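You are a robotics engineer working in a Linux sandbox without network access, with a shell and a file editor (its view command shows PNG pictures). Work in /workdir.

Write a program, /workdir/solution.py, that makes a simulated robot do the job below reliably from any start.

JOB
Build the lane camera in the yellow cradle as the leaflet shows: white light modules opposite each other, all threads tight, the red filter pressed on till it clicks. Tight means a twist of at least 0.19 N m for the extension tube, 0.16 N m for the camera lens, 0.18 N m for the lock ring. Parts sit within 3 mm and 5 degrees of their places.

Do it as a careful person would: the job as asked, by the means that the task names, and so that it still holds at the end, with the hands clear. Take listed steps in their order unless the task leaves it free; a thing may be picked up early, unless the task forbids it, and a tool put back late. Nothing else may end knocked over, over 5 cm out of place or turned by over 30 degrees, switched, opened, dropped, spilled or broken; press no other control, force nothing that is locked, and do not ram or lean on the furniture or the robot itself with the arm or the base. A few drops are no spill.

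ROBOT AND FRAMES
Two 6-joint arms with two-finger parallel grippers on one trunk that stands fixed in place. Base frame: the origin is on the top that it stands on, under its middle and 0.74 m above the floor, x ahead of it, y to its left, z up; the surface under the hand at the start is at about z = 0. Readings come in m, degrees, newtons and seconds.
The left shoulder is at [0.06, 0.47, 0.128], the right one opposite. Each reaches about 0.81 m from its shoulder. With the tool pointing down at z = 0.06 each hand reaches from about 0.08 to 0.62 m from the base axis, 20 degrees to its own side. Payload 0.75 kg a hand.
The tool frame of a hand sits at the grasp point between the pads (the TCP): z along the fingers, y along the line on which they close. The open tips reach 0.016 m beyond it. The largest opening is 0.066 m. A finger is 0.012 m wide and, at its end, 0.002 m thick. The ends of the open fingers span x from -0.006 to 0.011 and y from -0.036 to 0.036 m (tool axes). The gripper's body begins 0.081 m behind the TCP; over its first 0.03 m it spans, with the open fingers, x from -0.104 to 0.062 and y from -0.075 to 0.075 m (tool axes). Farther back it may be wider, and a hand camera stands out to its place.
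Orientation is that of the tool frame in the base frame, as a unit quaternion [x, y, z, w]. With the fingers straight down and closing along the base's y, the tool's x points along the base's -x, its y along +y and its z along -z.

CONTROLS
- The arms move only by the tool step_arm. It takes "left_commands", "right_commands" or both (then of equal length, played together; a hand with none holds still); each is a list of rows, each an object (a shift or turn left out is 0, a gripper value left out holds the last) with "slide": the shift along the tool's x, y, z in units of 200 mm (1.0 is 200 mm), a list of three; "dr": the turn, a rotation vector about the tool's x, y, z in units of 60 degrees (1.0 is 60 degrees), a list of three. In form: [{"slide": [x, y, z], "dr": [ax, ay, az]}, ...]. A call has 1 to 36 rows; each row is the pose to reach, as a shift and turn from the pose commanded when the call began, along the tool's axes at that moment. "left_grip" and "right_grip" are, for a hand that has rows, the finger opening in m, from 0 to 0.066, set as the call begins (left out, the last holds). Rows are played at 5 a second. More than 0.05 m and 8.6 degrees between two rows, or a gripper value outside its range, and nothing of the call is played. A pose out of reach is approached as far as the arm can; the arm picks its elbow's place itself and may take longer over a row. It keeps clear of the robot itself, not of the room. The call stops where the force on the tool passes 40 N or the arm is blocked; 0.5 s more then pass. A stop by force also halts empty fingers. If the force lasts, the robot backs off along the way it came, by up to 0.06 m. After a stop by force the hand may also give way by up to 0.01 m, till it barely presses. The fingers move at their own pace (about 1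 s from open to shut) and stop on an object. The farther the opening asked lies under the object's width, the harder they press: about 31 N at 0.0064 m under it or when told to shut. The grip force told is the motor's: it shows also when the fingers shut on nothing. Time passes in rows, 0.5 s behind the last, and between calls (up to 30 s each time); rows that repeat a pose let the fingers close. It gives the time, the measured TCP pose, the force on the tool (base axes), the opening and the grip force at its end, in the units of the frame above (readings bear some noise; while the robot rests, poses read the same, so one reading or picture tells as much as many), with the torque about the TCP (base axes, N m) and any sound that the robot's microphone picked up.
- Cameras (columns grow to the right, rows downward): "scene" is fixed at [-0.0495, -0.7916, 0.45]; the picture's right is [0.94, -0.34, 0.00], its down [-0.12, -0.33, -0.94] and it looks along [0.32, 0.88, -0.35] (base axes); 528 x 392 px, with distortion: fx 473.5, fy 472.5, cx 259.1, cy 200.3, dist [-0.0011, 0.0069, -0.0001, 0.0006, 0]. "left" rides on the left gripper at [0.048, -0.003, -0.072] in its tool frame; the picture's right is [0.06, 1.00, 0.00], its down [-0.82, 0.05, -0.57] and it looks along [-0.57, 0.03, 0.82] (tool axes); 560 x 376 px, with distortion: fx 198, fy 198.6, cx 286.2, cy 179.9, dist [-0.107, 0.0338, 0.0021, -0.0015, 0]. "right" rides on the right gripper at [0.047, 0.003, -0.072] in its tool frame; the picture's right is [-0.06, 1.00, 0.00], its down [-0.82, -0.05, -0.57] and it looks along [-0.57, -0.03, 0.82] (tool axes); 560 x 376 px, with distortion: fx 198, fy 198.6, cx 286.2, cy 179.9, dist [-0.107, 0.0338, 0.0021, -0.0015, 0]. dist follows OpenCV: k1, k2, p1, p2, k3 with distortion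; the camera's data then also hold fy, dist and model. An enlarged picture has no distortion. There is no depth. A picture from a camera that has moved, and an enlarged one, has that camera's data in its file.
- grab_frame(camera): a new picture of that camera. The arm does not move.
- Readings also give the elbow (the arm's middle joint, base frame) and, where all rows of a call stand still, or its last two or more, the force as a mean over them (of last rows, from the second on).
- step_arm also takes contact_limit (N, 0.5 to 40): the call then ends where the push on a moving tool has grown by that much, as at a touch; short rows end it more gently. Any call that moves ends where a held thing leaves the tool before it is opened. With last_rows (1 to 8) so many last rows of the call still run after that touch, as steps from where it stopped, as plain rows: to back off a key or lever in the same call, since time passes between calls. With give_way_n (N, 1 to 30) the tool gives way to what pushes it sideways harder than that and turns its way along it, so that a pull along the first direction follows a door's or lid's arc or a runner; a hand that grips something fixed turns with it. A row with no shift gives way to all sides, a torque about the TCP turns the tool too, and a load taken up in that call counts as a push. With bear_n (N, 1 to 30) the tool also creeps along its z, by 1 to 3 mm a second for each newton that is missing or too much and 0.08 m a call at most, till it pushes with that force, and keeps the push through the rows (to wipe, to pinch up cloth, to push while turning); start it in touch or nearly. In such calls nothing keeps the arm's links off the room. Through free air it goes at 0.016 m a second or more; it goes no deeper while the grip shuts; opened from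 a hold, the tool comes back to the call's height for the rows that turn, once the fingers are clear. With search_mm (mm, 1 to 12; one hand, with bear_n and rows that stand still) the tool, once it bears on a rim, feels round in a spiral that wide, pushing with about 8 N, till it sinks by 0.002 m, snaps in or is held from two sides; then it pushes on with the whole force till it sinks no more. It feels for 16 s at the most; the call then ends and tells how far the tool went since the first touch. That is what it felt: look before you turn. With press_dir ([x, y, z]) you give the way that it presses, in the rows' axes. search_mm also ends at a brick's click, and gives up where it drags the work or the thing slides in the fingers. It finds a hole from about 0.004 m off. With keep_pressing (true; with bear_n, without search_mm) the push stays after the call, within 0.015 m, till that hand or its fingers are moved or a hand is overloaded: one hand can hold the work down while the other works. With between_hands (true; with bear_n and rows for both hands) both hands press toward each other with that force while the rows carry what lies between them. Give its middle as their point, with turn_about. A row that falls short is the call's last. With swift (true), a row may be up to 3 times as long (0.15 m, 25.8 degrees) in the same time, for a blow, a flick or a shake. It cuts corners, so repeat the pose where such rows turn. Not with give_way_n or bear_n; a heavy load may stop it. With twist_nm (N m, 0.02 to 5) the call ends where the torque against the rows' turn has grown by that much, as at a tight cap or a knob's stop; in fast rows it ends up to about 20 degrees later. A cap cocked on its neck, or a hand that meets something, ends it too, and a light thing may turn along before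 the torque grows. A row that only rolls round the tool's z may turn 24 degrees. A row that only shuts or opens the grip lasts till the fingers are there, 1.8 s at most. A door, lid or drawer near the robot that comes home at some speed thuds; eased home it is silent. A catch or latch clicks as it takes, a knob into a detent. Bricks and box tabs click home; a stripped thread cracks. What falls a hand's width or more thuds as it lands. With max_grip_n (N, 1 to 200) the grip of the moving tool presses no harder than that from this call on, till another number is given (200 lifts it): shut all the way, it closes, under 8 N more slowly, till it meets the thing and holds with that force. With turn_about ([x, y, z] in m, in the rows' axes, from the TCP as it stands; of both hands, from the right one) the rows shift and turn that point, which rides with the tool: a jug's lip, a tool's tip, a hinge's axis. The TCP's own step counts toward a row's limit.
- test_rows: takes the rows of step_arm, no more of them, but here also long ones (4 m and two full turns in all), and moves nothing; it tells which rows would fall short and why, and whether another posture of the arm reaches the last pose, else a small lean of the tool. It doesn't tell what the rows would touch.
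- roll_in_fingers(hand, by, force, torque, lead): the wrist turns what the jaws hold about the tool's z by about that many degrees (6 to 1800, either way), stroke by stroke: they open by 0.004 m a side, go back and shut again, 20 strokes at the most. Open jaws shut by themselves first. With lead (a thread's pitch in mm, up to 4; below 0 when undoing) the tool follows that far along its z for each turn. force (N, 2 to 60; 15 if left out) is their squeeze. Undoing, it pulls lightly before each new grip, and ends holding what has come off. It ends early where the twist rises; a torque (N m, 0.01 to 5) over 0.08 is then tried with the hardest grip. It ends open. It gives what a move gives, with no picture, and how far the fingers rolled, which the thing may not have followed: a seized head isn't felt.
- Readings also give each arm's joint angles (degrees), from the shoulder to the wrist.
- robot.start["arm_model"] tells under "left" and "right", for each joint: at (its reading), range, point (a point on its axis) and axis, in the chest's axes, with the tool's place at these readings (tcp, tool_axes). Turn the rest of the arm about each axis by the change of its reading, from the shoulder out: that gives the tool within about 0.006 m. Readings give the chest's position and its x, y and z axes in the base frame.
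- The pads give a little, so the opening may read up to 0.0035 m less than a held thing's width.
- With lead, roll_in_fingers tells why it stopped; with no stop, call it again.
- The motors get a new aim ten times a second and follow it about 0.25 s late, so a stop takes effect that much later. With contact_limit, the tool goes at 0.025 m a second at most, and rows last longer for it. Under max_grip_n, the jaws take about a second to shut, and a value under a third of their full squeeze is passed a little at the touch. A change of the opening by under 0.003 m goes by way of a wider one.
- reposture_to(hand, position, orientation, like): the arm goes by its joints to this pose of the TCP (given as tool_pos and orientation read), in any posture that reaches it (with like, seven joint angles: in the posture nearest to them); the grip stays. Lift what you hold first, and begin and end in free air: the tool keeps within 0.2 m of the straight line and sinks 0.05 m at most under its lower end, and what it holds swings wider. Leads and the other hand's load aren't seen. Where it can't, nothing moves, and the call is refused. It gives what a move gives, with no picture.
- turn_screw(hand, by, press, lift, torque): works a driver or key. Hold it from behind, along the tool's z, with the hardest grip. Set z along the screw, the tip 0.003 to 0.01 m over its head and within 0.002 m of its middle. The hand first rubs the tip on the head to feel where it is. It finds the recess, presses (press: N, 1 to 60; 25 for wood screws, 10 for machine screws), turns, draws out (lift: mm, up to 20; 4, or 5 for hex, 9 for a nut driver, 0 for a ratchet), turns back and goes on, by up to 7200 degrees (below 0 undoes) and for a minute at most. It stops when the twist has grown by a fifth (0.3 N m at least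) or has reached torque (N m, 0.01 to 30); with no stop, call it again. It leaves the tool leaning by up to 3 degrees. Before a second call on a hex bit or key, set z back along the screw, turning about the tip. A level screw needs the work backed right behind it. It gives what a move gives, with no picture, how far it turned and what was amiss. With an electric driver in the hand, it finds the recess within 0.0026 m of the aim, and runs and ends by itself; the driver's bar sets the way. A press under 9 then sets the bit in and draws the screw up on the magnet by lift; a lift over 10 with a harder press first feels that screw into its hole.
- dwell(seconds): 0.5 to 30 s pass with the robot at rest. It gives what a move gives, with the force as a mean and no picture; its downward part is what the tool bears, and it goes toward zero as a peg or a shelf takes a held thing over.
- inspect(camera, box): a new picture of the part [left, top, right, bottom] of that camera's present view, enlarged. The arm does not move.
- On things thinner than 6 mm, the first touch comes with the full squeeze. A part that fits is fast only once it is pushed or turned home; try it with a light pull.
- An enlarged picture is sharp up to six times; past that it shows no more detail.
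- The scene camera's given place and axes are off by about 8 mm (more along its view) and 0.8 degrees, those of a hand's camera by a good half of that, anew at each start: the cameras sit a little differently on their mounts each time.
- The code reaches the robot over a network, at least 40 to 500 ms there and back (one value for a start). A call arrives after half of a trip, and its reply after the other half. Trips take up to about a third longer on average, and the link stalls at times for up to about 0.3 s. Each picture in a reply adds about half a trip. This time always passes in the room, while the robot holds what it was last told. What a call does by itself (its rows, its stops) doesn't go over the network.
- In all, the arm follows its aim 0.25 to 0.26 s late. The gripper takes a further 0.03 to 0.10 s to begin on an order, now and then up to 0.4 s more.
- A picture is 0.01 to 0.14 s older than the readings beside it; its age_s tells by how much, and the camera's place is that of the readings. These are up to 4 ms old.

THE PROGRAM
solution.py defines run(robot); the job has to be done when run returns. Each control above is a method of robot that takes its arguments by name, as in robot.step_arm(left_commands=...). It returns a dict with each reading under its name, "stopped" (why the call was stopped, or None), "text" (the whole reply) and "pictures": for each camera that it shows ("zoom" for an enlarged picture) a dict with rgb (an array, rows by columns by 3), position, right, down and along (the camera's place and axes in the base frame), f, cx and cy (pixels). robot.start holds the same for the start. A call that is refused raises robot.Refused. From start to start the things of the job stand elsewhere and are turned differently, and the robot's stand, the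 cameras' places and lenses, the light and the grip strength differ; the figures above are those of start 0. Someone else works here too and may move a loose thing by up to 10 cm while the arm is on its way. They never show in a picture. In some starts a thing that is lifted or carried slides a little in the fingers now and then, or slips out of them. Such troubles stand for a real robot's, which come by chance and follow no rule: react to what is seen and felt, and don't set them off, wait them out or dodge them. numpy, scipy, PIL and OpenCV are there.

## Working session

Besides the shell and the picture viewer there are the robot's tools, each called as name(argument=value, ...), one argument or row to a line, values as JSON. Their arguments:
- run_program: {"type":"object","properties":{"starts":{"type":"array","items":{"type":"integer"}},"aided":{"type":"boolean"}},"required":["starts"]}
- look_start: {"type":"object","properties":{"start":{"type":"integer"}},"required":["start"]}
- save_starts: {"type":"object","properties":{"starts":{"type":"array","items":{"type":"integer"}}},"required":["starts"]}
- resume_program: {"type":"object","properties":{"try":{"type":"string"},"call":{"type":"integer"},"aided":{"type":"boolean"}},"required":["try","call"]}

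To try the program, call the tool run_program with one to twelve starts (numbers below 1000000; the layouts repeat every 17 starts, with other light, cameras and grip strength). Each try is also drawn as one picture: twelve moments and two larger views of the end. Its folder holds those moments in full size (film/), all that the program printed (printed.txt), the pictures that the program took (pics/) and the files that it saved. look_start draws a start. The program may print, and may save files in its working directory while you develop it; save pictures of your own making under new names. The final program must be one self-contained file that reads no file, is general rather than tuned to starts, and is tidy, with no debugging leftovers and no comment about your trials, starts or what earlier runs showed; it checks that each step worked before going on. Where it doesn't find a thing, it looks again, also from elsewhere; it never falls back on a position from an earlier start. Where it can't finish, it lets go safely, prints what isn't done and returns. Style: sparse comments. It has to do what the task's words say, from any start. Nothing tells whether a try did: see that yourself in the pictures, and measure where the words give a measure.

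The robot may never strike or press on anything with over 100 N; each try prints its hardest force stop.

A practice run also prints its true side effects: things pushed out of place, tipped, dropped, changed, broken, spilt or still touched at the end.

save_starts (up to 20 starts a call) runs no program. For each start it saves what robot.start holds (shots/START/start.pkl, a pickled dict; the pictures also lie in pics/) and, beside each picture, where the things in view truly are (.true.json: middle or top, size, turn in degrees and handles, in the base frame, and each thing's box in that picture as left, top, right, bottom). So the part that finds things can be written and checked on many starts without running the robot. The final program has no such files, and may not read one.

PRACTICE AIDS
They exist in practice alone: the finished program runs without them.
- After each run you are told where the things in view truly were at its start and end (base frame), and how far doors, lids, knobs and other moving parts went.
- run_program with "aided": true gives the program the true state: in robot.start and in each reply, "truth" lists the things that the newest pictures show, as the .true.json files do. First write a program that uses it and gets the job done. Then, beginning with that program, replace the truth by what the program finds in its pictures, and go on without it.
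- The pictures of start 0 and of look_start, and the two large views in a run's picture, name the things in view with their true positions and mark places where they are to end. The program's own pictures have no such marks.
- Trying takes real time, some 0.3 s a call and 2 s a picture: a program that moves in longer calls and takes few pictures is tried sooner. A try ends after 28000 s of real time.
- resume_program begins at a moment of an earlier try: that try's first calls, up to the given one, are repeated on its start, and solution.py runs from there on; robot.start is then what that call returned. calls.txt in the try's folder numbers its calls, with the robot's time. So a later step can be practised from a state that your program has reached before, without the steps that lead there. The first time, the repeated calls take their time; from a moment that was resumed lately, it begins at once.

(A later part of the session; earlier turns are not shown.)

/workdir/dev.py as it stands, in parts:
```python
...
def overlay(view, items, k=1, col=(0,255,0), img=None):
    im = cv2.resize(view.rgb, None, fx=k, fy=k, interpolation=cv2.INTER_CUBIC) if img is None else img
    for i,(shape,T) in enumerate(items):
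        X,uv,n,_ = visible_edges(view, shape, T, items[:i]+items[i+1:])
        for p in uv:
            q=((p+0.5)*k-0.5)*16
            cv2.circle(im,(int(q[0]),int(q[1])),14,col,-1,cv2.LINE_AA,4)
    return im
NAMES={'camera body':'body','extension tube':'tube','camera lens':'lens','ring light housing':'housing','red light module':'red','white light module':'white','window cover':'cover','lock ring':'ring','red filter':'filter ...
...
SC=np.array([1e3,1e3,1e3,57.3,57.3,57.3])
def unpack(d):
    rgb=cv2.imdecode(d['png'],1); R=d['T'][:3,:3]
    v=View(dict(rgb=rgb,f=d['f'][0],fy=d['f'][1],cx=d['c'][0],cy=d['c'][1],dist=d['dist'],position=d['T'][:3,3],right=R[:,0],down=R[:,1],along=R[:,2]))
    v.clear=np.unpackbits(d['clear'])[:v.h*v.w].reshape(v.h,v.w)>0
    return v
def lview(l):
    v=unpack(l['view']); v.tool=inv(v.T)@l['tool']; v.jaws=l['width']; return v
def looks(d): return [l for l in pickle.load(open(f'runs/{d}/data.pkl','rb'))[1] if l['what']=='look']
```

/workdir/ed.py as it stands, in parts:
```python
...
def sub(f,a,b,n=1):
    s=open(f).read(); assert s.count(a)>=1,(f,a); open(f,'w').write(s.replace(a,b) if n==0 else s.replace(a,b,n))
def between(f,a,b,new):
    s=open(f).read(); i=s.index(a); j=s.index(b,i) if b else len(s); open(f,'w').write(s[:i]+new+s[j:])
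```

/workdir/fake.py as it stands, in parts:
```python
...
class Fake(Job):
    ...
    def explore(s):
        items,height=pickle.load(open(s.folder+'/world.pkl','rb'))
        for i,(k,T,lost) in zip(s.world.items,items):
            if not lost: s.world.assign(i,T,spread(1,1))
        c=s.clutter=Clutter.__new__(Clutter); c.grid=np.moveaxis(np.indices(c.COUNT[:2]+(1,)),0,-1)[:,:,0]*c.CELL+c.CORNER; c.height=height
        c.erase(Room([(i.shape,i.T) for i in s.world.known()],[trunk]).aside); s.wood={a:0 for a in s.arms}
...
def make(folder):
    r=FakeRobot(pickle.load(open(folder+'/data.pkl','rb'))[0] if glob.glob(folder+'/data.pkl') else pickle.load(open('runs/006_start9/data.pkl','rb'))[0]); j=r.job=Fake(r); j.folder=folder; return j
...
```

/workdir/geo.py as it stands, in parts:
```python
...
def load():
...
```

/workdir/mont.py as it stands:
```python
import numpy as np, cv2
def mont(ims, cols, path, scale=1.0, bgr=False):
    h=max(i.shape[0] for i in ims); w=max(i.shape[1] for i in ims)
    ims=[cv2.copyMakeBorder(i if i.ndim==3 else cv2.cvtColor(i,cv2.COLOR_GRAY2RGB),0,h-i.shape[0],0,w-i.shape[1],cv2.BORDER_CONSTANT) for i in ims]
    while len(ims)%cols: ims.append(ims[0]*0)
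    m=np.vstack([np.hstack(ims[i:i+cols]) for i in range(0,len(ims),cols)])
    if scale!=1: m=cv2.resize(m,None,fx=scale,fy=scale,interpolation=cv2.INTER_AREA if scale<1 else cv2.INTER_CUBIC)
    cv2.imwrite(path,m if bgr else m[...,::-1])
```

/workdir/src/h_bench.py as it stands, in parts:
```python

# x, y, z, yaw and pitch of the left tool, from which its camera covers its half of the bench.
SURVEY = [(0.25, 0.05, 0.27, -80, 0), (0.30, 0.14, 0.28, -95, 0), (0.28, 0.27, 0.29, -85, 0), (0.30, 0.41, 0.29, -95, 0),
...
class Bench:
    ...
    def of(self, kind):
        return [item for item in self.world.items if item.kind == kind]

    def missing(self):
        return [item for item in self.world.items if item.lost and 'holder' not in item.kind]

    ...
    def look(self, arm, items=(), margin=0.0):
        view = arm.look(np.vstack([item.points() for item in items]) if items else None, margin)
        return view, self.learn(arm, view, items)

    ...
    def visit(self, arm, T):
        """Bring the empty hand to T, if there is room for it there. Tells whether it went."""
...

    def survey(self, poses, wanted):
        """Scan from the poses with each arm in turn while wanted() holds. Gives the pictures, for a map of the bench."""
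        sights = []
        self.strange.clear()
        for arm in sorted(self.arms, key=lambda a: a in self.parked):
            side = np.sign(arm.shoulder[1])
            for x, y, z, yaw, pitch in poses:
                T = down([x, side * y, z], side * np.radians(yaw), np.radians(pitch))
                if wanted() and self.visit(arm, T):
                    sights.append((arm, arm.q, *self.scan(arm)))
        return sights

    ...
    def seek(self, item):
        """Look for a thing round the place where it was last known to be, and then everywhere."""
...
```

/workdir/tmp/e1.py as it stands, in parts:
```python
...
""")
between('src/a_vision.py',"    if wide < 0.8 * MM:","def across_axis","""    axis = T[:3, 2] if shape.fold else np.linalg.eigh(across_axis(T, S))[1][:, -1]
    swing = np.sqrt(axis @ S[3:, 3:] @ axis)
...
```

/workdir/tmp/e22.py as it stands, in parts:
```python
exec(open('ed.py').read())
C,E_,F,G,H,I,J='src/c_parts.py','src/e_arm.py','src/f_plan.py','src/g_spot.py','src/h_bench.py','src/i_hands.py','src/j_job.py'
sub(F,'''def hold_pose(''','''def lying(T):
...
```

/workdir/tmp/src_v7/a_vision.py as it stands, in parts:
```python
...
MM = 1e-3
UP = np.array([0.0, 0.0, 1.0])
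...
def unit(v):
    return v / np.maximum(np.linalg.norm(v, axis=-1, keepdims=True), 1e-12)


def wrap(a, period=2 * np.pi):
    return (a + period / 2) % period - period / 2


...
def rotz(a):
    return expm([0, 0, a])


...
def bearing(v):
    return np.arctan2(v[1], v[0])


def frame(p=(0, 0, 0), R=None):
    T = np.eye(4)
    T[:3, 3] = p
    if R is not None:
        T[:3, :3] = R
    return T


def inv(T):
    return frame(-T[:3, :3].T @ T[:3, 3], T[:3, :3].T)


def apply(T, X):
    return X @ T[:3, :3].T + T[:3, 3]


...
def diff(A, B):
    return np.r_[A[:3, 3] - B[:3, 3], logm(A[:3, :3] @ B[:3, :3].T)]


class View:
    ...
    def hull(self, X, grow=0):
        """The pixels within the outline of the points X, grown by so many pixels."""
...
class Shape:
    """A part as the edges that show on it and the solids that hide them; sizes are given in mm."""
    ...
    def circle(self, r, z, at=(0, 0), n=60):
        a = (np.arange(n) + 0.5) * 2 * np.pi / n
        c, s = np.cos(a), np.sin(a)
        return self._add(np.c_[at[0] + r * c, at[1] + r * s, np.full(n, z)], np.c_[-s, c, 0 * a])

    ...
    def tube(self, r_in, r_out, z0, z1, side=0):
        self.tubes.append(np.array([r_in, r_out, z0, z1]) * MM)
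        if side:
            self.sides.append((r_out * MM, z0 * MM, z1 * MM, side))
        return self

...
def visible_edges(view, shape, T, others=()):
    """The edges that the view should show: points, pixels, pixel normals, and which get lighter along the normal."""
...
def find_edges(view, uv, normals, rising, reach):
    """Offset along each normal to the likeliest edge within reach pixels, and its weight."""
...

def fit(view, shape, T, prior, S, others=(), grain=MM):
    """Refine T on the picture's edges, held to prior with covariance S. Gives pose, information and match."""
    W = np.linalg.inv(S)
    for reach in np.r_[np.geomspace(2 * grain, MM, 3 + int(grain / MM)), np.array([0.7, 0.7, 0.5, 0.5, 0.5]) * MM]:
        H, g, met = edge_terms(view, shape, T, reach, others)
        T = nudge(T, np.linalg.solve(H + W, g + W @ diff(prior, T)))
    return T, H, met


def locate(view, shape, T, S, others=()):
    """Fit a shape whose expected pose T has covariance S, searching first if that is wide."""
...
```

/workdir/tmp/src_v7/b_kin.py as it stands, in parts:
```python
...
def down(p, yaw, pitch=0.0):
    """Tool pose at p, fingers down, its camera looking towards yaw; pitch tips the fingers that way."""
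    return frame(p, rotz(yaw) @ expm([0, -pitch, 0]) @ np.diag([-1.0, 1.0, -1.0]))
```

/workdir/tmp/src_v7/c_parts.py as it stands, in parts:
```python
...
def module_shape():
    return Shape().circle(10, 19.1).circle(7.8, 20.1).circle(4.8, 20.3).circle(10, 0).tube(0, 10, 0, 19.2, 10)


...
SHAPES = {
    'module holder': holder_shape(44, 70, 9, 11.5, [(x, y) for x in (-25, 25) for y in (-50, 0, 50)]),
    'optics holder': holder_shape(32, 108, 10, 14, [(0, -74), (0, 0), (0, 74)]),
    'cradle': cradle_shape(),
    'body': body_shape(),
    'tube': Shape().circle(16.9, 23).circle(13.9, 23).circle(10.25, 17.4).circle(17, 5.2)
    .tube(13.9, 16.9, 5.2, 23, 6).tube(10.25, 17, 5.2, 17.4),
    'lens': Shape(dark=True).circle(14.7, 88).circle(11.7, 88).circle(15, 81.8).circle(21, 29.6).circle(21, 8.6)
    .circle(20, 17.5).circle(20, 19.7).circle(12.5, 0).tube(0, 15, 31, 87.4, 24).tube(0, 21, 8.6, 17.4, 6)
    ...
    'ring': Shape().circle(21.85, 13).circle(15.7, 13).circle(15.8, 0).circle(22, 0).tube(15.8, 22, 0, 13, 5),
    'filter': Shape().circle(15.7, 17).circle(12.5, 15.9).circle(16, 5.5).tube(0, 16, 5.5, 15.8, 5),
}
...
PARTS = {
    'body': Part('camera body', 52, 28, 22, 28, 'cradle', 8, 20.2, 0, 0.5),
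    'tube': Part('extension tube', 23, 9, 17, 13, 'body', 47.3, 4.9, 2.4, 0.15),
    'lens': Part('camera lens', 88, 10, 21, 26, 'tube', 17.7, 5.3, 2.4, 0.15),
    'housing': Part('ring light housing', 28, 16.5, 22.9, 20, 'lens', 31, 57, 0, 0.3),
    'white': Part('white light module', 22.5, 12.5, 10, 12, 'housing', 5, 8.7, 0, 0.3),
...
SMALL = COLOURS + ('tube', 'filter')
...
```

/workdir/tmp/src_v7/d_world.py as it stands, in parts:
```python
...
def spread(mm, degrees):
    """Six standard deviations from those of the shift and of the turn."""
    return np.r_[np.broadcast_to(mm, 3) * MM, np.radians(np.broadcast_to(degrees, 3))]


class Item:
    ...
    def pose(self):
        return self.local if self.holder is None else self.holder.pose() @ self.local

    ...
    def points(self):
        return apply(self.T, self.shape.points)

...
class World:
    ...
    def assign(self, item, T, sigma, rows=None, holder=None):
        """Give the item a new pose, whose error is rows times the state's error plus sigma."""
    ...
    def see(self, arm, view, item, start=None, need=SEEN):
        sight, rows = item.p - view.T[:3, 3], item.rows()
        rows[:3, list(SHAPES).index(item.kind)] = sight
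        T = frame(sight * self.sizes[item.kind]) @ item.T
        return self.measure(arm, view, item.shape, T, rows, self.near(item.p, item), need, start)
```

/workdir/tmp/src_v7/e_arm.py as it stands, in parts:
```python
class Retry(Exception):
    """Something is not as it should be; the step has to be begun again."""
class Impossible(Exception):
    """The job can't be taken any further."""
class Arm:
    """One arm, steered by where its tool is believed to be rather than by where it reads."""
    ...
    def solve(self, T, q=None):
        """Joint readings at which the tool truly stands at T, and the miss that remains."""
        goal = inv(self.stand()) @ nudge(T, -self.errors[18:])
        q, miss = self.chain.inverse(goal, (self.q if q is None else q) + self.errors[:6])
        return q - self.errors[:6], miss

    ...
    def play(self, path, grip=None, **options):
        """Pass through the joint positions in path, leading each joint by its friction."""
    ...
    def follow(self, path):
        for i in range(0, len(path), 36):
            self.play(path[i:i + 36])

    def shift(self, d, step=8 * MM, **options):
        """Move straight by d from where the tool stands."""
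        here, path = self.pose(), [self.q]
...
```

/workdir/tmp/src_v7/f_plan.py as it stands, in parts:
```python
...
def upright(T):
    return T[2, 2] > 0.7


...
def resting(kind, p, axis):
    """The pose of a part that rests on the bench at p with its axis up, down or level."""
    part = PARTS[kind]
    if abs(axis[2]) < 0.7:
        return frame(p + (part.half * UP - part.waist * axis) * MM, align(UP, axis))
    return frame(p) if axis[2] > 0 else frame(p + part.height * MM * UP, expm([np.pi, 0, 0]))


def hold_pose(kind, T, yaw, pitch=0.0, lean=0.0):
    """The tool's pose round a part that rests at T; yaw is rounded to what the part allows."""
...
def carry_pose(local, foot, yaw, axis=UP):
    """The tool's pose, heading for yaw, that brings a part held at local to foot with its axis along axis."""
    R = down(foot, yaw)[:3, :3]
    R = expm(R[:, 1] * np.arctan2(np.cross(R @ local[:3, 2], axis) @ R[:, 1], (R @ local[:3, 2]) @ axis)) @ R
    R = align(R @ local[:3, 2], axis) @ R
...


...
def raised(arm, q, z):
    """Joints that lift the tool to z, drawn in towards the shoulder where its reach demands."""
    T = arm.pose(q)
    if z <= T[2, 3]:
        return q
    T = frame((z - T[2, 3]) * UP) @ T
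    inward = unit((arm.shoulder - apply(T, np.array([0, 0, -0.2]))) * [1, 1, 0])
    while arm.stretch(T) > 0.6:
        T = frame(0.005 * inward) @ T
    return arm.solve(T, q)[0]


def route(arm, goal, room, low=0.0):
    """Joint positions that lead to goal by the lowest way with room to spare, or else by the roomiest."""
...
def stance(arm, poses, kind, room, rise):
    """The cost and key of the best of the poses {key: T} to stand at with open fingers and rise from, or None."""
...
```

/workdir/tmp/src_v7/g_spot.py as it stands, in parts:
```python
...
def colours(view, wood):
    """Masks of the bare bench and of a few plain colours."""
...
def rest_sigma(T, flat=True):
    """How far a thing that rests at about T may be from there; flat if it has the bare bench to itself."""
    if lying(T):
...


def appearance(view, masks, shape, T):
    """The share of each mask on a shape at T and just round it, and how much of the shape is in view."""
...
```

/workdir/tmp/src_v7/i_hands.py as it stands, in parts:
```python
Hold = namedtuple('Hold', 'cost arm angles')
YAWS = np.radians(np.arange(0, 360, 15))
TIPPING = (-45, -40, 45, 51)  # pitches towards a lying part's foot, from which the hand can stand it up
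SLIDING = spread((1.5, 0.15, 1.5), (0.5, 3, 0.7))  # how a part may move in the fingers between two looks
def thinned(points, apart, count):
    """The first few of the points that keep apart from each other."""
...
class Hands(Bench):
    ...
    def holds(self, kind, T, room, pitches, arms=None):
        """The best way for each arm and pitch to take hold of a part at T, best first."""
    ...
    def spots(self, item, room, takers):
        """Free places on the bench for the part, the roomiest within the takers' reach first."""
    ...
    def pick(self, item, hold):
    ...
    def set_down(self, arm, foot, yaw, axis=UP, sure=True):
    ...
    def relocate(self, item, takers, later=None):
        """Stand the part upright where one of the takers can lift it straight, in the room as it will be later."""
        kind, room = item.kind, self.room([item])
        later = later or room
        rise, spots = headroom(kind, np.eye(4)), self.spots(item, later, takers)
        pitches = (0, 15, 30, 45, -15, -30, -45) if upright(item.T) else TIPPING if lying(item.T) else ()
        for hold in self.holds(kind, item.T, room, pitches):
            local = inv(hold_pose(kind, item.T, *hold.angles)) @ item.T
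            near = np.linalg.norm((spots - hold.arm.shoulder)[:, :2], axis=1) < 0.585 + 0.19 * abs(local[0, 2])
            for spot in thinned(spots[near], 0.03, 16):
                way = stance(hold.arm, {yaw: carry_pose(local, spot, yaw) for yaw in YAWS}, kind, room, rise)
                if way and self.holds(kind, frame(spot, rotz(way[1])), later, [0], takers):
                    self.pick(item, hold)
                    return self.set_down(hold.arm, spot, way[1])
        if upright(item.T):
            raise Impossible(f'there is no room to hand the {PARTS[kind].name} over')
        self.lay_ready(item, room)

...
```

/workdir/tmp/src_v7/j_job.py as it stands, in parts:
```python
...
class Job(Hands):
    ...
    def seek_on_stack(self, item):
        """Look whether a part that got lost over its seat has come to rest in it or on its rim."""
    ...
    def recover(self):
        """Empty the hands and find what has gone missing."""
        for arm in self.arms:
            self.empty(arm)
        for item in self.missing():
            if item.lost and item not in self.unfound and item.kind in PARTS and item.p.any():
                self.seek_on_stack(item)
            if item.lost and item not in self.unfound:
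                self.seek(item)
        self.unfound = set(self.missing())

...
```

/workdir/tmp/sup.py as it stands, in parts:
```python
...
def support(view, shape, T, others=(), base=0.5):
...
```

```bash
cd /workdir && export OMP_NUM_THREADS=1 OPENBLAS_NUM_THREADS=1 && sed -n 68,78p runs/022_start109/calls.txt; python3 - <<'E'
exec(open('/workdir/dev.py').read())
ims=[]
for l in looks('022_start109'):
    if l['n'] in (35,36,37,38,39): print(l['n'],np.degrees(l['q']).round(),l['tool'][:3,3],l['tool'][:3,2])
    if l['n'] in (36,39): ims.append(unpack(l['view']).rgb)
ims.append(cv2.imread('runs/022_start109/map.png')[...,::-1])
mont(ims,3,'tmp/a.png',.85)
E
grep -A8 't=112 c76' runs/022_start109/log.txt | cut -c1-160
```

```text
68 98.6 s step_arm
69 100.1 s step_arm
70 101.4 s step_arm
71 101.6 s inspect
72 105.2 s step_arm
73 105.4 s grab_frame
74 105.8 s inspect
75 111.9 s step_arm
76 112.1 s inspect
77 114.4 s step_arm
78 115.6 s step_arm
35 [ 74.  -6. 141.   4.  77.   1.] [ 0.09 -0.33  0.05] [-0.13 -0.48 -0.87]
36 [ 69. -17. 103.   2. 126.  -0.] [ 0.12 -0.31  0.28] [-0.14 -0.46 -0.88]
37 [ 69. -17. 103.   2. 126.  -0.] [ 0.12 -0.31  0.28] [-0.14 -0.46 -0.88]
38 [ 21.  40.  60.  -3. 108. -16.] [ 0.48 -0.31  0.09] [-0.35 -0.26 -0.9 ]
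39 [ 21.  40.  39.  -4. 126. -19.] [ 0.49 -0.31  0.19] [-0.3  -0.25 -0.92]
t=112 c76 SET_DOWN right    True
  look 39 r cradle 0.76; red 0.97 
  look 40 r red 0.95 [-0.1  0.  -0.   0.1  0. ]  TRUE [0.479, -0.318] z0.163 yaw73 tilt7
    settle x2 [ 0.5  0.2  0.   0.2  0.1 -0.1]
    c83 t=123 {'contact_limit': 5} F=[-0.6, -0.1, 2.3] Tz=0.04 w=0.0183 g=32.7 j6=-11.4 stopped in row 6 (right hand): the force on the tool changed by as muc 
  look 41 r red 0.96 [-0.2 -0.3 -0.3  0.2 -0. ]  TRUE [0.48, -0.364] z0.0 yaw63 tilt0
t=126 c86 PICK red[ 488.2 -360.8    2.4] right cost0.0 [15.  0.  0.]
  look 42 r red 0.98 [ 0.3  0.1  0.5  0.2 -0.9]  TRUE [0.48, -0.364] z0.0 yaw63 tilt0
    settle x1 [-0.3  2.8 -0.3  0.2  0.1  0.2]
```

View /workdir/tmp/a.png

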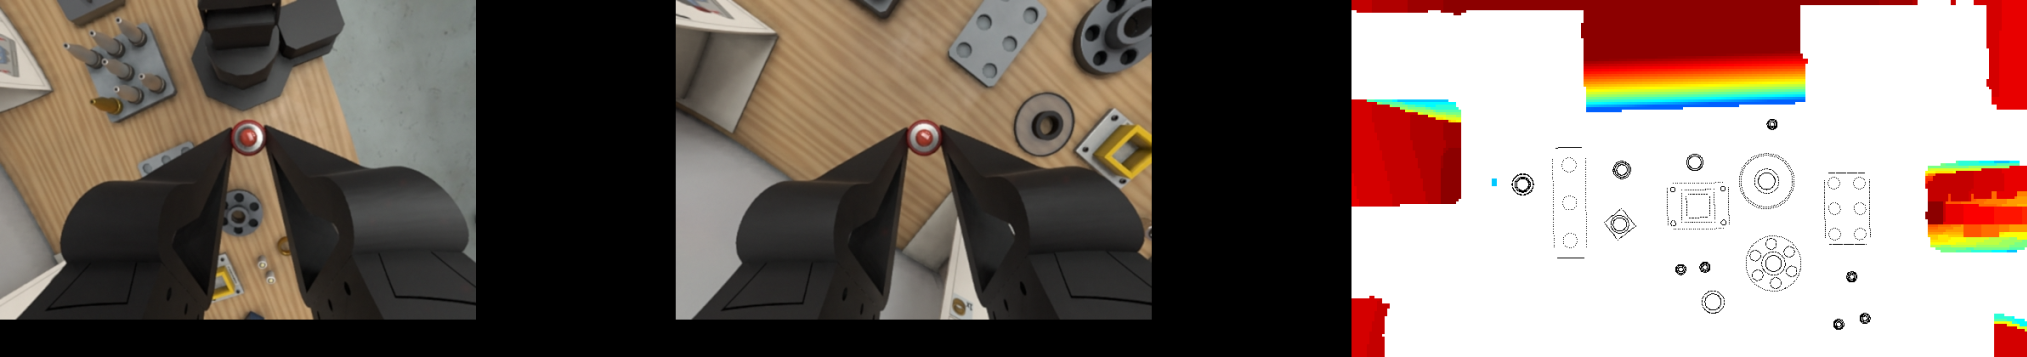

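```bash
cd /workdir && export OMP_NUM_THREADS=1 OPENBLAS_NUM_THREADS=1 && cat > tmp/r109.py <<'E'
import sys; sys.argv=['x']; __name__='m'
exec(open('/workdir/fake.py').read())
j=make('runs/022_start109'); j.explore()
a=j.arms[1]; print(np.degrees(a.chain.range).T)
it=min(j.of('red'),key=lambda i:np.linalg.norm(i.p-[.093,-.344,0]))
_f=Arm.follow
def fol(s,path):
    if s.held:
        for q in path: print(np.degrees(q),s.pose(q)[:3,3]*1e3)
    _f(s,path)
Arm.follow=fol
j.relocate(it,j.arms)
E
python3 tmp/r109.py | tail -45
```

```text
[[-175. -104.    2. -175. -105. -175.]
 [ 175.   70.  178.  175.  126.  175.]]
 pick red [  93. -344.    0.] right 1.5 [ 75. -30.   0.]
   gap 6 lack 0 right [  95. -336.   77.] None [ 97. 116. 112. 104.  97.  92.  89.  89.  91.  95.  84.  68.  57.  51.  40.  24.  19.   6.] [  95. -336.   77.]
  down red [ 490. -360.    0.] [0. 0. 1.]
[ 75.  -9. 138.   0.  81.   0.] [  97. -330.   73.]
[ 75. -12. 134.   0.  88.   0.] [  98. -326.  102.]
[ 75. -15. 131.   0.  95.   0.] [  98. -326.  132.]
[ 75. -19. 127.   0. 102.   0.] [  97. -329.  163.]
[ 75. -22. 123.   0. 108.   0.] [  95. -336.  195.]
[ 72. -21. 121.   0. 109.   0.] [ 105. -331.  200.]
[ 69. -19. 119.   0. 109.   0.] [ 115. -326.  204.]
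[ 66. -18. 118.   0. 110.   0.] [ 126. -322.  209.]
[ 63. -17. 116.   0. 110.   0.] [ 137. -318.  213.]
[ 60. -16. 114.  -0. 110.  -0.] [ 149. -316.  217.]
[ 57. -15. 112.  -0. 111.  -0.] [ 162. -314.  221.]
[ 54. -14. 110.  -0. 111.  -0.] [ 174. -313.  225.]
[ 51. -13. 108.  -0. 111.  -0.] [ 187. -314.  229.]
[ 48. -12. 106.  -0. 112.  -0.] [ 201. -315.  233.]
[ 45. -11. 104.  -0. 112.  -0.] [ 214. -317.  237.]
[ 42.  -5.  97.  -0. 114.  -0.] [ 243. -305.  244.]
[ 39.  -0.  90.  -0. 115.  -0.] [ 273. -296.  248.]
[ 37.   5.  83.  -0. 116.  -0.] [ 304. -290.  249.]
[ 34.  10.  76.  -0. 117.  -0.] [ 335. -287.  249.]
[ 31.  15.  69.  -0. 119.  -0.] [ 366. -287.  246.]
[ 28.  21.  63.  -0. 120.  -1.] [ 396. -290.  240.]
[ 26.  26.  56.  -0. 121.  -1.] [ 425. -296.  233.]
[ 23.  31.  49.  -0. 122.  -1.] [ 453. -306.  223.]
[ 20.  36.  42.  -0. 124.  -1.] [ 479. -319.  212.]
[ 17.  41.  35.  -0. 125.  -1.] [ 502. -334.  198.]
[ 14.  46.  28.  -0. 126.  -1.] [ 523. -352.  184.]
[ 14.  47.  34.  -0. 122.  -1.] [ 524. -351.  156.]
[ 14.  47.  40.  -0. 118.  -1.] [ 521. -352.  128.]
[ 14.  47.  45.  -0. 114.  -1.] [ 517. -353.  100.]
[ 14.  47.  51.  -0. 110.  -1.] [ 509. -355.   72.]
[ 14.  47.  56.  -0. 106.  -1.] [ 498. -358.   45.]
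```

```bash
cd /workdir && export OMP_NUM_THREADS=1 OPENBLAS_NUM_THREADS=1 && cat > tmp/m1.py <<'E'
exec(open('/workdir/dev.py').read())
new={'red':Shape().circle(10, 19.1).circle(7.8, 20.1).circle(4.8, 20.3).circle(10, 0.8).circle(9,0).tube(0, 10, 0.5, 19.2, 20),
'tube': Shape().circle(16.9, 23).circle(13.9, 23).circle(10.25, 17.4).circle(17, 5.2).circle(12.5,0).circle(10.25,0).tube(13.9, 16.9, 5.2, 23, 12).tube(10.25, 17, 5.2, 17.4).tube(10.25,12.5,0,5.2,4),
'filter': Shape().circle(15.7, 17).circle(12.5, 15.9).circle(16, 5.5).circle(12.7,5.5).circle(10.4,0).tube(0, 16, 5.5, 15.8, 8).tube(0,10.5,0,5.5,4)}
new['white']=new['red']
import collections; R=collections.defaultdict(list)
for d in('022_start102','022_start104','022_start111','022_start114','022_start106'):
    for l in looks(d)[::2]:
        if not l['items']: continue
        idx,k,T,held,m=l['items'][0]
        if k in new and l['view']['f'][0]>300 and m>.45:
            v=lview(l); S=np.diag(spread(1,1 if T[2,2]>.9 else 2)**2)
            a=fit(v,SHAPES[k],T,T,S); b=fit(v,new[k],T,T,S)
            R[k,'up' if T[2,2]>.7 else 'down' if T[2,2]<-.7 else 'lie',held].append(np.r_[a[2],b[2],np.abs(diff(a[0],b[0])*SC)[:5]])
for k in sorted(R): print(k,len(R[k]),np.mean(R[k],0))
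E
python3 tmp/m1.py
```

```text
('filter', 'up', False) 18 [0.85 0.85 0.02 0.03 0.05 0.04 0.04]
('filter', 'up', True) 14 [0.84 0.84 0.02 0.01 0.04 0.02 0.04]
('red', 'down', False) 8 [0.98 0.82 0.03 0.02 0.6  0.25 0.55]
('red', 'down', True) 2 [0.95 0.83 0.03 0.03 0.57 0.78 0.41]
('red', 'lie', False) 30 [0.76 0.72 0.16 0.18 0.48 0.31 0.3 ]
('red', 'lie', True) 13 [0.85 0.8  0.36 0.27 0.97 0.27 0.3 ]
('red', 'up', False) 43 [0.94 0.94 0.16 0.24 0.14 0.31 0.27]
('red', 'up', True) 20 [0.92 0.93 0.49 0.33 0.2  0.3  0.37]
('tube', 'lie', False) 1 [0.9  0.74 0.   0.01 0.   0.   0.  ]
('tube', 'lie', True) 1 [0.96 0.76 0.02 0.04 0.06 0.01 0.01]
('tube', 'up', False) 16 [0.78 0.77 0.11 0.23 0.19 0.56 0.25]
('tube', 'up', True) 14 [0.81 0.77 0.12 0.08 0.1  0.14 0.18]
('white', 'down', False) 1 [0.96 0.7  0.04 0.12 1.05 0.26 0.14]
('white', 'down', True) 1 [0.96 0.85 0.01 0.02 0.86 0.12 0.06]
('white', 'lie', False) 12 [0.74 0.73 0.05 0.12 0.59 0.48 0.4 ]
('white', 'lie', True) 6 [0.84 0.83 0.38 0.39 1.29 0.4  0.41]
('white', 'up', False) 44 [0.97 0.96 0.19 0.15 0.13 0.24 0.33]
('white', 'up', True) 16 [0.95 0.95 0.33 0.23 0.29 0.32 0.47]
```

```bash
cd /workdir && export OMP_NUM_THREADS=1 OPENBLAS_NUM_THREADS=1 && cat > tmp/e23.py <<'E'
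exec(open('ed.py').read())
sub('src/c_parts.py',".circle(10, 0).tube(0, 10, 0, 19.2, 10)",".circle(10, 0).tube(0, 10, 0, 19.2, 16)")
between('src/c_parts.py',"    'tube': Shape()","    'lens': Shape","""    'tube': Shape().circle(16.9, 23).circle(13.9, 23).circle(10.25, 17.4).circle(17, 5.2).circle(12.5, 0, n=40)
    .tube(13.9, 16.9, 5.2, 23, 6).tube(10.25, 17, 5.2, 17.4).tube(10.25, 12.5, 0, 5.2),
""")
sub('src/c_parts.py',".circle(16, 5.5).tube(0, 16, 5.5, 15.8, 5),",""".circle(16, 5.5).circle(12.7, 5.5).circle(10.4, 0)
    .tube(0, 16, 5.5, 15.8, 8).tube(0, 10.5, 0, 5.5, 4),""")
sub('src/a_vision.py','''def fit(view, shape, T, prior''','''def support(view, shape, T, others):
    """By how much the edges of a shape that the picture shows outweigh those that it lacks, counted by their length."""
    _, uv, normals, rising = visible_edges(view, shape, T, others)
    if len(uv) < 12:
        return 0.0
    scale = view.scale(T[:3, 3])
    offset, weight = find_edges(view, uv, normals, rising, max(0.5 * MM * scale, 2.0))
    met = weight * np.exp(-0.5 * (offset / np.hypot(0.6, 0.3 * MM * scale)) ** 2)
    return ((met - 0.5) / np.exp(-(cdist(uv, uv) / (MM * scale)) ** 2).sum(1)).sum()


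def fit(view, shape, T, prior''')
sub('src/h_bench.py','''    def survey(self, poses, wanted):''','''    def study(self, item):
        """Tell how a small part has come to rest, by looking at it aslant from two sides."""
        p = apply(item.T, item.shape.middle) * [1, 1, 0]
        flat = self.flat(p)
        p[2] = 0 if flat else max(item.points()[:, 2].min(), 0)
        axes = [UP, -UP] + [rotz(bearing(item.T[:3, 2]) + k * np.pi / 4)[:, 0] for k in range(8)]
        poses, scores, sides = [resting(item.kind, p, axis) for axis in axes], 0, []
        for arm in sorted(self.arms, key=lambda a: a in self.parked):
            for yaw in sorted(YAWS[::2], key=lambda yaw: abs(wrap(yaw - bearing(-arm.pose()[:3, 0])))):
                places = [p + rotz(yaw) @ offset for offset in ([-0.11, 0, 0.08], [-0.14, 0, 0.14])]
                if len(sides) < 2 and all(abs(wrap(yaw - side, np.pi)) > 1 for side in sides) \\
                        and any(self.visit(arm, down(at, yaw)) for at in places):
                    view, others = arm.look(item.points(), 0.015), self.world.near(p, item)
                    doubt = self.world.doubt(arm, view, frame(p), 0)[1]
                    found = [locate(view, item.shape, T, doubt + np.diag((rest_sigma(T, flat) * [0.2, 0.2, 1, 1, 1, 1]) ** 2), others)[0]
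                             for T in poses]
                    scores = scores + np.array([support(view, item.shape, T, others) for T in found])
                    best = scores.argmax()
                    self.world.assign(item, poses[best], rest_sigma(poses[best], flat))
                    self.world.see(arm, view, item, found[best], 0.3)
                    sides.append(yaw)

    def survey(self, poses, wanted):''')
sub('src/i_hands.py',"YAWS = np.radians(np.arange(0, 360, 15))\n","")
sub('src/h_bench.py',"# x, y, z, yaw and pitch of the left tool","YAWS = np.radians(np.arange(0, 360, 15))\n# x, y, z, yaw and pitch of the left tool")
between('src/j_job.py',"        for item in self.missing():\n            if item.lost and item not in self.unfound and item.kind","        self.unfound = set(self.missing())","""        for item in [item for item in self.missing() if item not in self.unfound]:
            if item.lost and item.kind in PARTS and item.p.any():
                self.seek_on_stack(item)
            if item.lost:
                self.seek(item)
            if not item.lost and item.kind in SMALL and item.p[2] < 0.05:
                self.study(item)
""")
sub('src/e_arm.py',"""            self.play(path[i:i + 36])
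""","""            self.play(path[i:i + 36])
            if np.linalg.norm(diff(self.pose(), self.pose(path[:i + 36][-1]))[:3]) > 0.04:
                raise Retry('the arm has stopped short')
""")
sub('src/f_plan.py',"""    return arm.solve(T, q)[0]


def route""","""    return arm.solve(T, q)[0].clip(*(arm.chain.range + np.radians([4, -4])).T)


def route""")
between('src/i_hands.py',"        for hold in self.holds(kind, item.T, room, pitches):","        if upright(item.T):\n            raise Impossible(f'there is no room to hand","""
        def place_for(arm, local):
            near = np.linalg.norm((spots - arm.shoulder)[:, :2], axis=1) < 0.585 + 0.19 * abs(local[0, 2])
            for spot in thinned(spots[near], 0.03, 16):
                way = stance(arm, {yaw: carry_pose(local, spot, yaw) for yaw in YAWS}, kind, room, rise)
                if way and self.holds(kind, frame(spot, rotz(way[1])), later, [0], takers):
                    return spot, way[1]
        for hold in self.holds(kind, item.T, room, pitches):
            planned = place_for(hold.arm, inv(hold_pose(kind, item.T, *hold.angles)) @ item.T)
            if planned:
                self.pick(item, hold)
                return self.set_down(hold.arm, *place_for(hold.arm, item.local) or planned)
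""")
E
python3 tmp/e23.py && sed -i "s/^new=.*/new={'red':SHAPES['red'],/; s/^'tube': Shape.*/'tube':SHAPES['tube'],/" tmp/m1.py && sed -i "s/^new\['white'\]=new\['red'\]/new['white']=new['red']; SHAPES['tube']=Shape().circle(16.9, 23).circle(13.9, 23).circle(10.25, 17.4).circle(17, 5.2).tube(13.9, 16.9, 5.2, 23, 6).tube(10.25, 17, 5.2, 17.4); SHAPES['red']=SHAPES['white']=Shape().circle(10, 19.1).circle(7.8, 20.1).circle(4.8, 20.3).circle(10, 0).tube(0, 10, 0, 19.2, 10)/" tmp/m1.py && python3 tmp/m1.py | grep -v filter; grep -ho 'look [0-9]* . \(ring\|housing\|cover\|body\|tube\|lens\) .*tilt\([2-9][0-9]\|1[0-9][0-9]\)$' runs/022_*/log.txt | awk '{print $4,$NF}' | sort | uniq -c
```

```text
('red', 'down', False) 8 [0.98 0.97 0.   0.   0.02 0.14 0.07]
('red', 'down', True) 2 [0.95 0.94 0.   0.   0.01 0.01 0.01]
('red', 'lie', False) 30 [0.76 0.76 0.02 0.02 0.09 0.03 0.04]
('red', 'lie', True) 13 [0.85 0.85 0.01 0.01 0.01 0.   0.  ]
('red', 'up', False) 43 [0.94 0.94 0.01 0.02 0.03 0.01 0.01]
('red', 'up', True) 20 [0.92 0.92 0.01 0.01 0.   0.01 0.01]
('tube', 'lie', False) 1 [0.9  0.8  0.01 0.01 0.06 0.   0.  ]
('tube', 'lie', True) 1 [0.96 0.84 0.01 0.02 0.04 0.   0.01]
('tube', 'up', False) 16 [0.78 0.78 0.   0.   0.   0.   0.  ]
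('tube', 'up', True) 14 [0.81 0.8  0.01 0.   0.   0.   0.  ]
('white', 'down', False) 1 [0.96 0.96 0.   0.   0.02 0.   0.01]
('white', 'down', True) 1 [0.96 0.95 0.01 0.   0.02 0.   0.02]
('white', 'lie', False) 12 [0.74 0.75 0.01 0.01 0.05 0.01 0.02]
('white', 'lie', True) 6 [0.84 0.84 0.02 0.   0.01 0.   0.11]
('white', 'up', False) 44 [0.97 0.97 0.01 0.01 0.02 0.01 0.01]
('white', 'up', True) 16 [0.95 0.95 0.   0.   0.   0.01 0.01]
      1 lens tilt90
      9 lens tilt96
      1 lens tilt97
      1 tube tilt178
      3 tube tilt179
      5 tube tilt180
      7 tube tilt90
      1 tube tilt91
```

```bash
cd /workdir && export OMP_NUM_THREADS=1 OPENBLAS_NUM_THREADS=1 && grep -H 'tube .*tilt1[78][0-9]$' runs/022_*/log.txt | cut -c6-130; cat > tmp/c1.py <<'E'
exec(open('/workdir/dev.py').read())
ids,lk=pickle.load(open('tmp/drill.pkl','rb'))
ims=[]
for i in (390,394,398,433,522):
    l=ids[i]; v=unpack(l['view']); s,k,rough,T=l['r']; others=[(SHAPES[a],b) for a,b in l['others']]
    prior=l['S']+np.diag(rest_sigma(rough,False)**2)
    a=fit(v,SHAPES[k],rough,rough,prior,others,SHAPES[k].radius/20); b=fit(v,SHAPES[k],a[0],rough,prior,others,SHAPES[k].radius/20)
    print(i,round(s,2),[(round(x[2],2),np.degrees(np.arccos(x[0][2,2])).round(1),x[0][2,3].round(4)) for x in (a,b)])
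    ims.append(overlay(v,[(SHAPES[k],T)]))
for l in lk:
    if l['items'][0][1]=='tube' and l['t']['tilt']>170 and len(ims)<8 and l['n']%2: ims.append(overlay(lview(l),[(SHAPES['tube'],l['items'][0][2])])); print(l['n'],l['items'][0][2][2,2])
mont(ims,4,'tmp/a.png',.7)
E
python3 tmp/c1.py
```

```text
022_start104/log.txt:  look 147 l tube 0.94 [ 0.3 -0.  -0.4 -0.  -0. ]  TRUE [0.106, 0.076] z0.023 yaw-87 tilt178
022_start104/log.txt:  look 148 l tube 0.66 [-0.5  0.9 -0.6  2.4  1.4]  TRUE [0.105, 0.073] z0.0 yaw-87 tilt180
022_start104/log.txt:  look 149 l tube 0.55 [ 1.6 -1.8  0.1  0.1 -0.3]  TRUE [0.105, 0.073] z0.0 yaw-87 tilt180
022_start104/log.txt:  look 150 l tube 0.61 [-0.1  0.4 -0.  -0.2 -0.2]  TRUE [0.105, 0.073] z0.0 yaw-87 tilt180
022_start104/log.txt:  look 151 l tube 0.60 [ 0.2 -0.  -0.  -0.1 -0.2]  TRUE [0.105, 0.073] z0.0 yaw-87 tilt180
022_start104/log.txt:  look 152 l tube 0.57 [ 0.4  0.1 -0.2 -0.3 -0.1]  TRUE [0.104, 0.075] z0.016 yaw-87 tilt179
022_start104/log.txt:  look 153 l tube 0.58 [ 0.   0.1  0.  -0.2  0.1]  TRUE [0.104, 0.075] z0.016 yaw-87 tilt179
022_start104/log.txt:  look 155 l tube 0.58 [-0.   0.   0.  -0.   0.1]  TRUE [0.103, 0.075] z0.025 yaw-88 tilt179
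022_start104/log.txt:  look 156 l tube 0.66 [ 0.5 -0.3 -0.6  0.9 -0.7]  TRUE [0.104, 0.075] z0.0 yaw-88 tilt180
390 0.34 [(np.float64(0.85), np.float64(7.6), np.float64(0.0063)), (np.float64(0.85), np.float64(7.6), np.float64(0.0063))]
394 0.45 [(np.float64(0.86), np.float64(7.6), np.float64(0.0056)), (np.float64(0.86), np.float64(7.6), np.float64(0.0056))]
398 0.1 [(np.float64(0.1), np.float64(1.7), np.float64(-0.0012)), (np.float64(0.11), np.float64(4.3), np.float64(0.0003))]
433 0.45 [(np.float64(0.86), np.float64(7.7), np.float64(0.0054)), (np.float64(0.86), np.float64(7.7), np.float64(0.0054))]
522 0.56 [(np.float64(0.86), np.float64(4.6), np.float64(0.0056)), (np.float64(0.86), np.float64(4.6), np.float64(0.0056))]
147 0.9999753068523628
149 0.9992018449338403
151 0.9994821484676827
```

View /workdir/tmp/a.png

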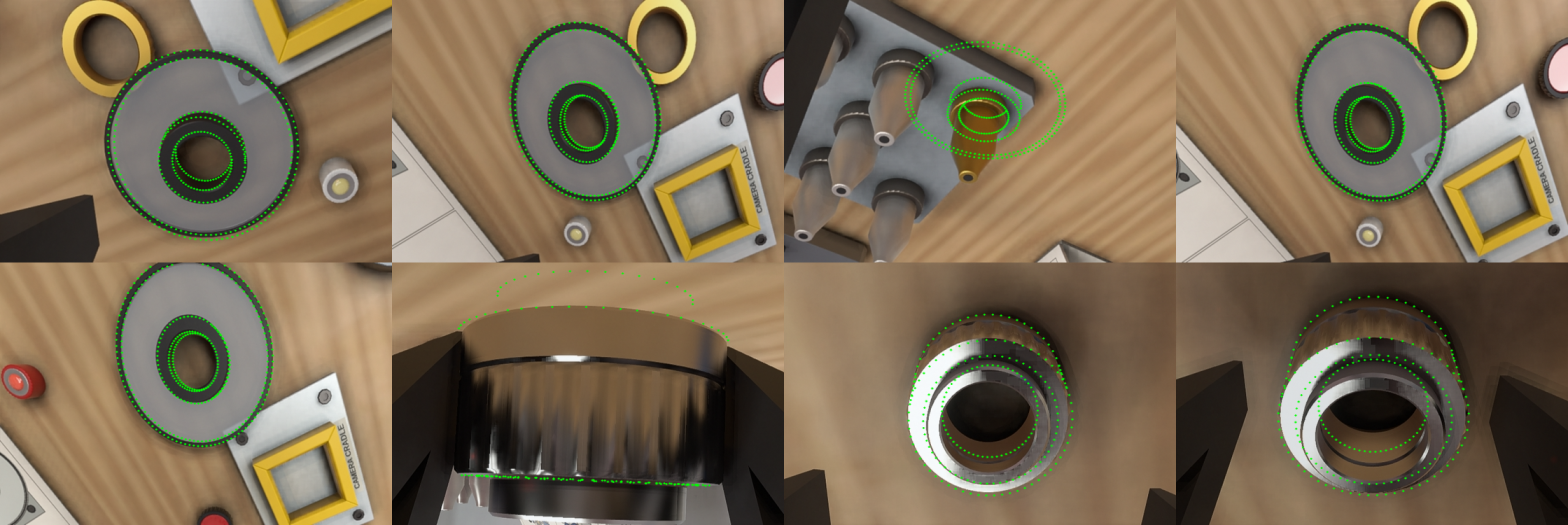

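```bash
cd /workdir && export OMP_NUM_THREADS=1 OPENBLAS_NUM_THREADS=1 && cat > tmp/c2.py <<'E'
exec(open('/workdir/dev.py').read())
ids,lk=pickle.load(open('tmp/drill.pkl','rb'))
def masks_for(l,v):
    m=colours(v,l['wood']); m['part']=np.zeros((v.h,v.w),bool); m['plate']=m['part'].copy()
    for k,T in l['others']: m['plate' if 'holder' in k else 'part']|=v.hull(apply(T,SHAPES[k].points),3*MM*v.scale(T[:3,3])+1)
    return m
if __name__=='__main__':
  for i in (390,394,522):
    l=ids[i]; v=unpack(l['view']); on,rim,wh=appearance(v,masks_for(l,v),SHAPES['cover'],l['r'][3]); print({k:round(float(x),2) for k,x in on.items()},{k:round(float(x),2) for k,x in rim.items()},wh,[k for k,_ in l['others']])
  import collections; R=collections.defaultdict(list)
  def test(v,k,t,c,S,tag):
    p=c*[1,1,0]; h=np.radians(t['yaw']+90)
    axes=[UP,-UP]+[rotz(h+j*np.pi/4)[:,0] for j in range(8)]; poses=[resting(k,p,a) for a in axes]
    found=[locate(v,SHAPES[k],T,S+np.diag((rest_sigma(T,True)*[.2,.2,1,1,1,1])**2))[0] for T in poses]
    s=np.array([support(v,SHAPES[k],T,()) for T in found])
    def cls(T): return 'up' if T[2,2]>.7 else 'down' if T[2,2]<-.7 else round(wrap(bearing(T[:3,2])-h)/np.radians(45))%8
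    b=cls(found[s.argmax()]); true='up' if t['tilt']<30 else 'down' if t['tilt']>150 else 'lie'
    ok=b==true or true=='lie' and b in(0,4); second=max(x for x,T in zip(s,found) if cls(T)!=b)
    R[k,true,tag].append(round(float((s.max()-second)*(1 if ok else -1))))
  for l in ids:
    s,k,rough,T=l['r']
    if k not in SMALL or s<.35: continue
    c=apply(T,SHAPES[k].middle); t=[t for t in l['truth'] if NAMES.get(t['name'])==k and np.linalg.norm(t['centre'][:2]-c[:2])<.03 and t['centre'][2]<.018]
    e=unit(l['view']['T'][:3,3]-c)[2]
    if t: test(unpack(l['view']),k,t[0],c,l['S'],'aslant' if e<.9 else 'steep')
  for l in lk:
    _,k,T,held,m=l['items'][0]
    if not held and k in('tube','filter') and l['t']['tilt']>150: test(lview(l),k,l['t'],apply(T,SHAPES[k].middle),np.diag(spread(3,.5)**2),'close')
  for k in sorted(R): print(k,R[k])
E
time python3 tmp/c2.py
```

```text
{'bare': 0.02, 'red': 0.0, 'yellow': 0.0, 'blue': 0.0, 'dark': 0.94, 'pale': 0.02, 'part': 0.0, 'plate': 0.0} {'bare': 0.79, 'red': 0.0, 'yellow': 0.06, 'blue': 0.0, 'dark': 0.02, 'pale': 0.13, 'part': 0.28, 'plate': 0.0} 1.0 ['cradle', 'body', 'white', 'ring', 'filter']
{'bare': 0.0, 'red': 0.0, 'yellow': 0.0, 'blue': 0.0, 'dark': 0.86, 'pale': 0.03, 'part': 0.0, 'plate': 0.0} {'bare': 0.81, 'red': 0.0, 'yellow': 0.05, 'blue': 0.0, 'dark': 0.01, 'pale': 0.12, 'part': 0.27, 'plate': 0.0} 1.0 ['cradle', 'body', 'white', 'ring', 'filter']
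{'bare': 0.12, 'red': 0.0, 'yellow': 0.0, 'blue': 0.0, 'dark': 0.23, 'pale': 0.0, 'part': 0.0, 'plate': 0.0} {'bare': 0.87, 'red': 0.0, 'yellow': 0.0, 'blue': 0.0, 'dark': 0.0, 'pale': 0.1, 'part': 0.14, 'plate': 0.0} 0.9590909090909091 ['cradle', 'housing', 'red', 'filter']
('filter', 'down', 'close') [-5, 15, 18, 14, 12, 16, 26, 21, 4, 0, 3, 23]
('filter', 'down', 'steep') [6, 12, 12]
('filter', 'lie', 'aslant') [7, 46]
('filter', 'up', 'aslant') [40]
('filter', 'up', 'steep') [25, 5, 16]
('red', 'down', 'steep') [18, 17, 18, 18, 17, 17, 19, 17, 21, 20, 19, 17]
('red', 'lie', 'aslant') [8, 20, 17, 16, 15, 4, 19, 2, 9, 7]
('red', 'lie', 'steep') [7, -6, -2, 4, 0, 3, -5, -5, 5, 0, 5, -1, 9, 5, -1, 8, 0, 1, 4, 8, -3, 0, 1, 3]
('red', 'up', 'aslant') [12, 13, 20, 19, 6, 21, 25, 15, 17, 12]
('red', 'up', 'steep') [22, 26, 27, 23, 26, 27, 23, 20, 23, 24, 24, 27, 21, 21, 24, 26, 23, 26, 26, 27, 26, 26, 20, 27, 21, 26, 26]
('tube', 'down', 'close') [33, 55, 23, 45, 20]
('tube', 'lie', 'aslant') [19]
('tube', 'lie', 'steep') [26, 12, 17]
('tube', 'up', 'steep') [9, 23, 49, 27, 1, 44]
('white', 'down', 'steep') [24, 21, 23, 22, 24, 23]
('white', 'lie', 'aslant') [9, 8, 3, 1, 1, 14, 5, 3, 3, 20]
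('white', 'lie', 'steep') [0, 1, 1, 5, 2, 0, 2, 0, 0, 0, 1, 12, 0, 1, 3, 1, 2, 1, 2, 3, 2, 1, 1, 1, 1]
('white', 'up', 'steep') [22, 20, 15, 18, 18, 20, 20, 16, 21, -3, 22, 0, 21, 0, 21, 22, 20, 21, 21, 17, 20, 21, 22, 17]
real	1m10.876s
user	1m10.029s
sys	0m0.549s
```

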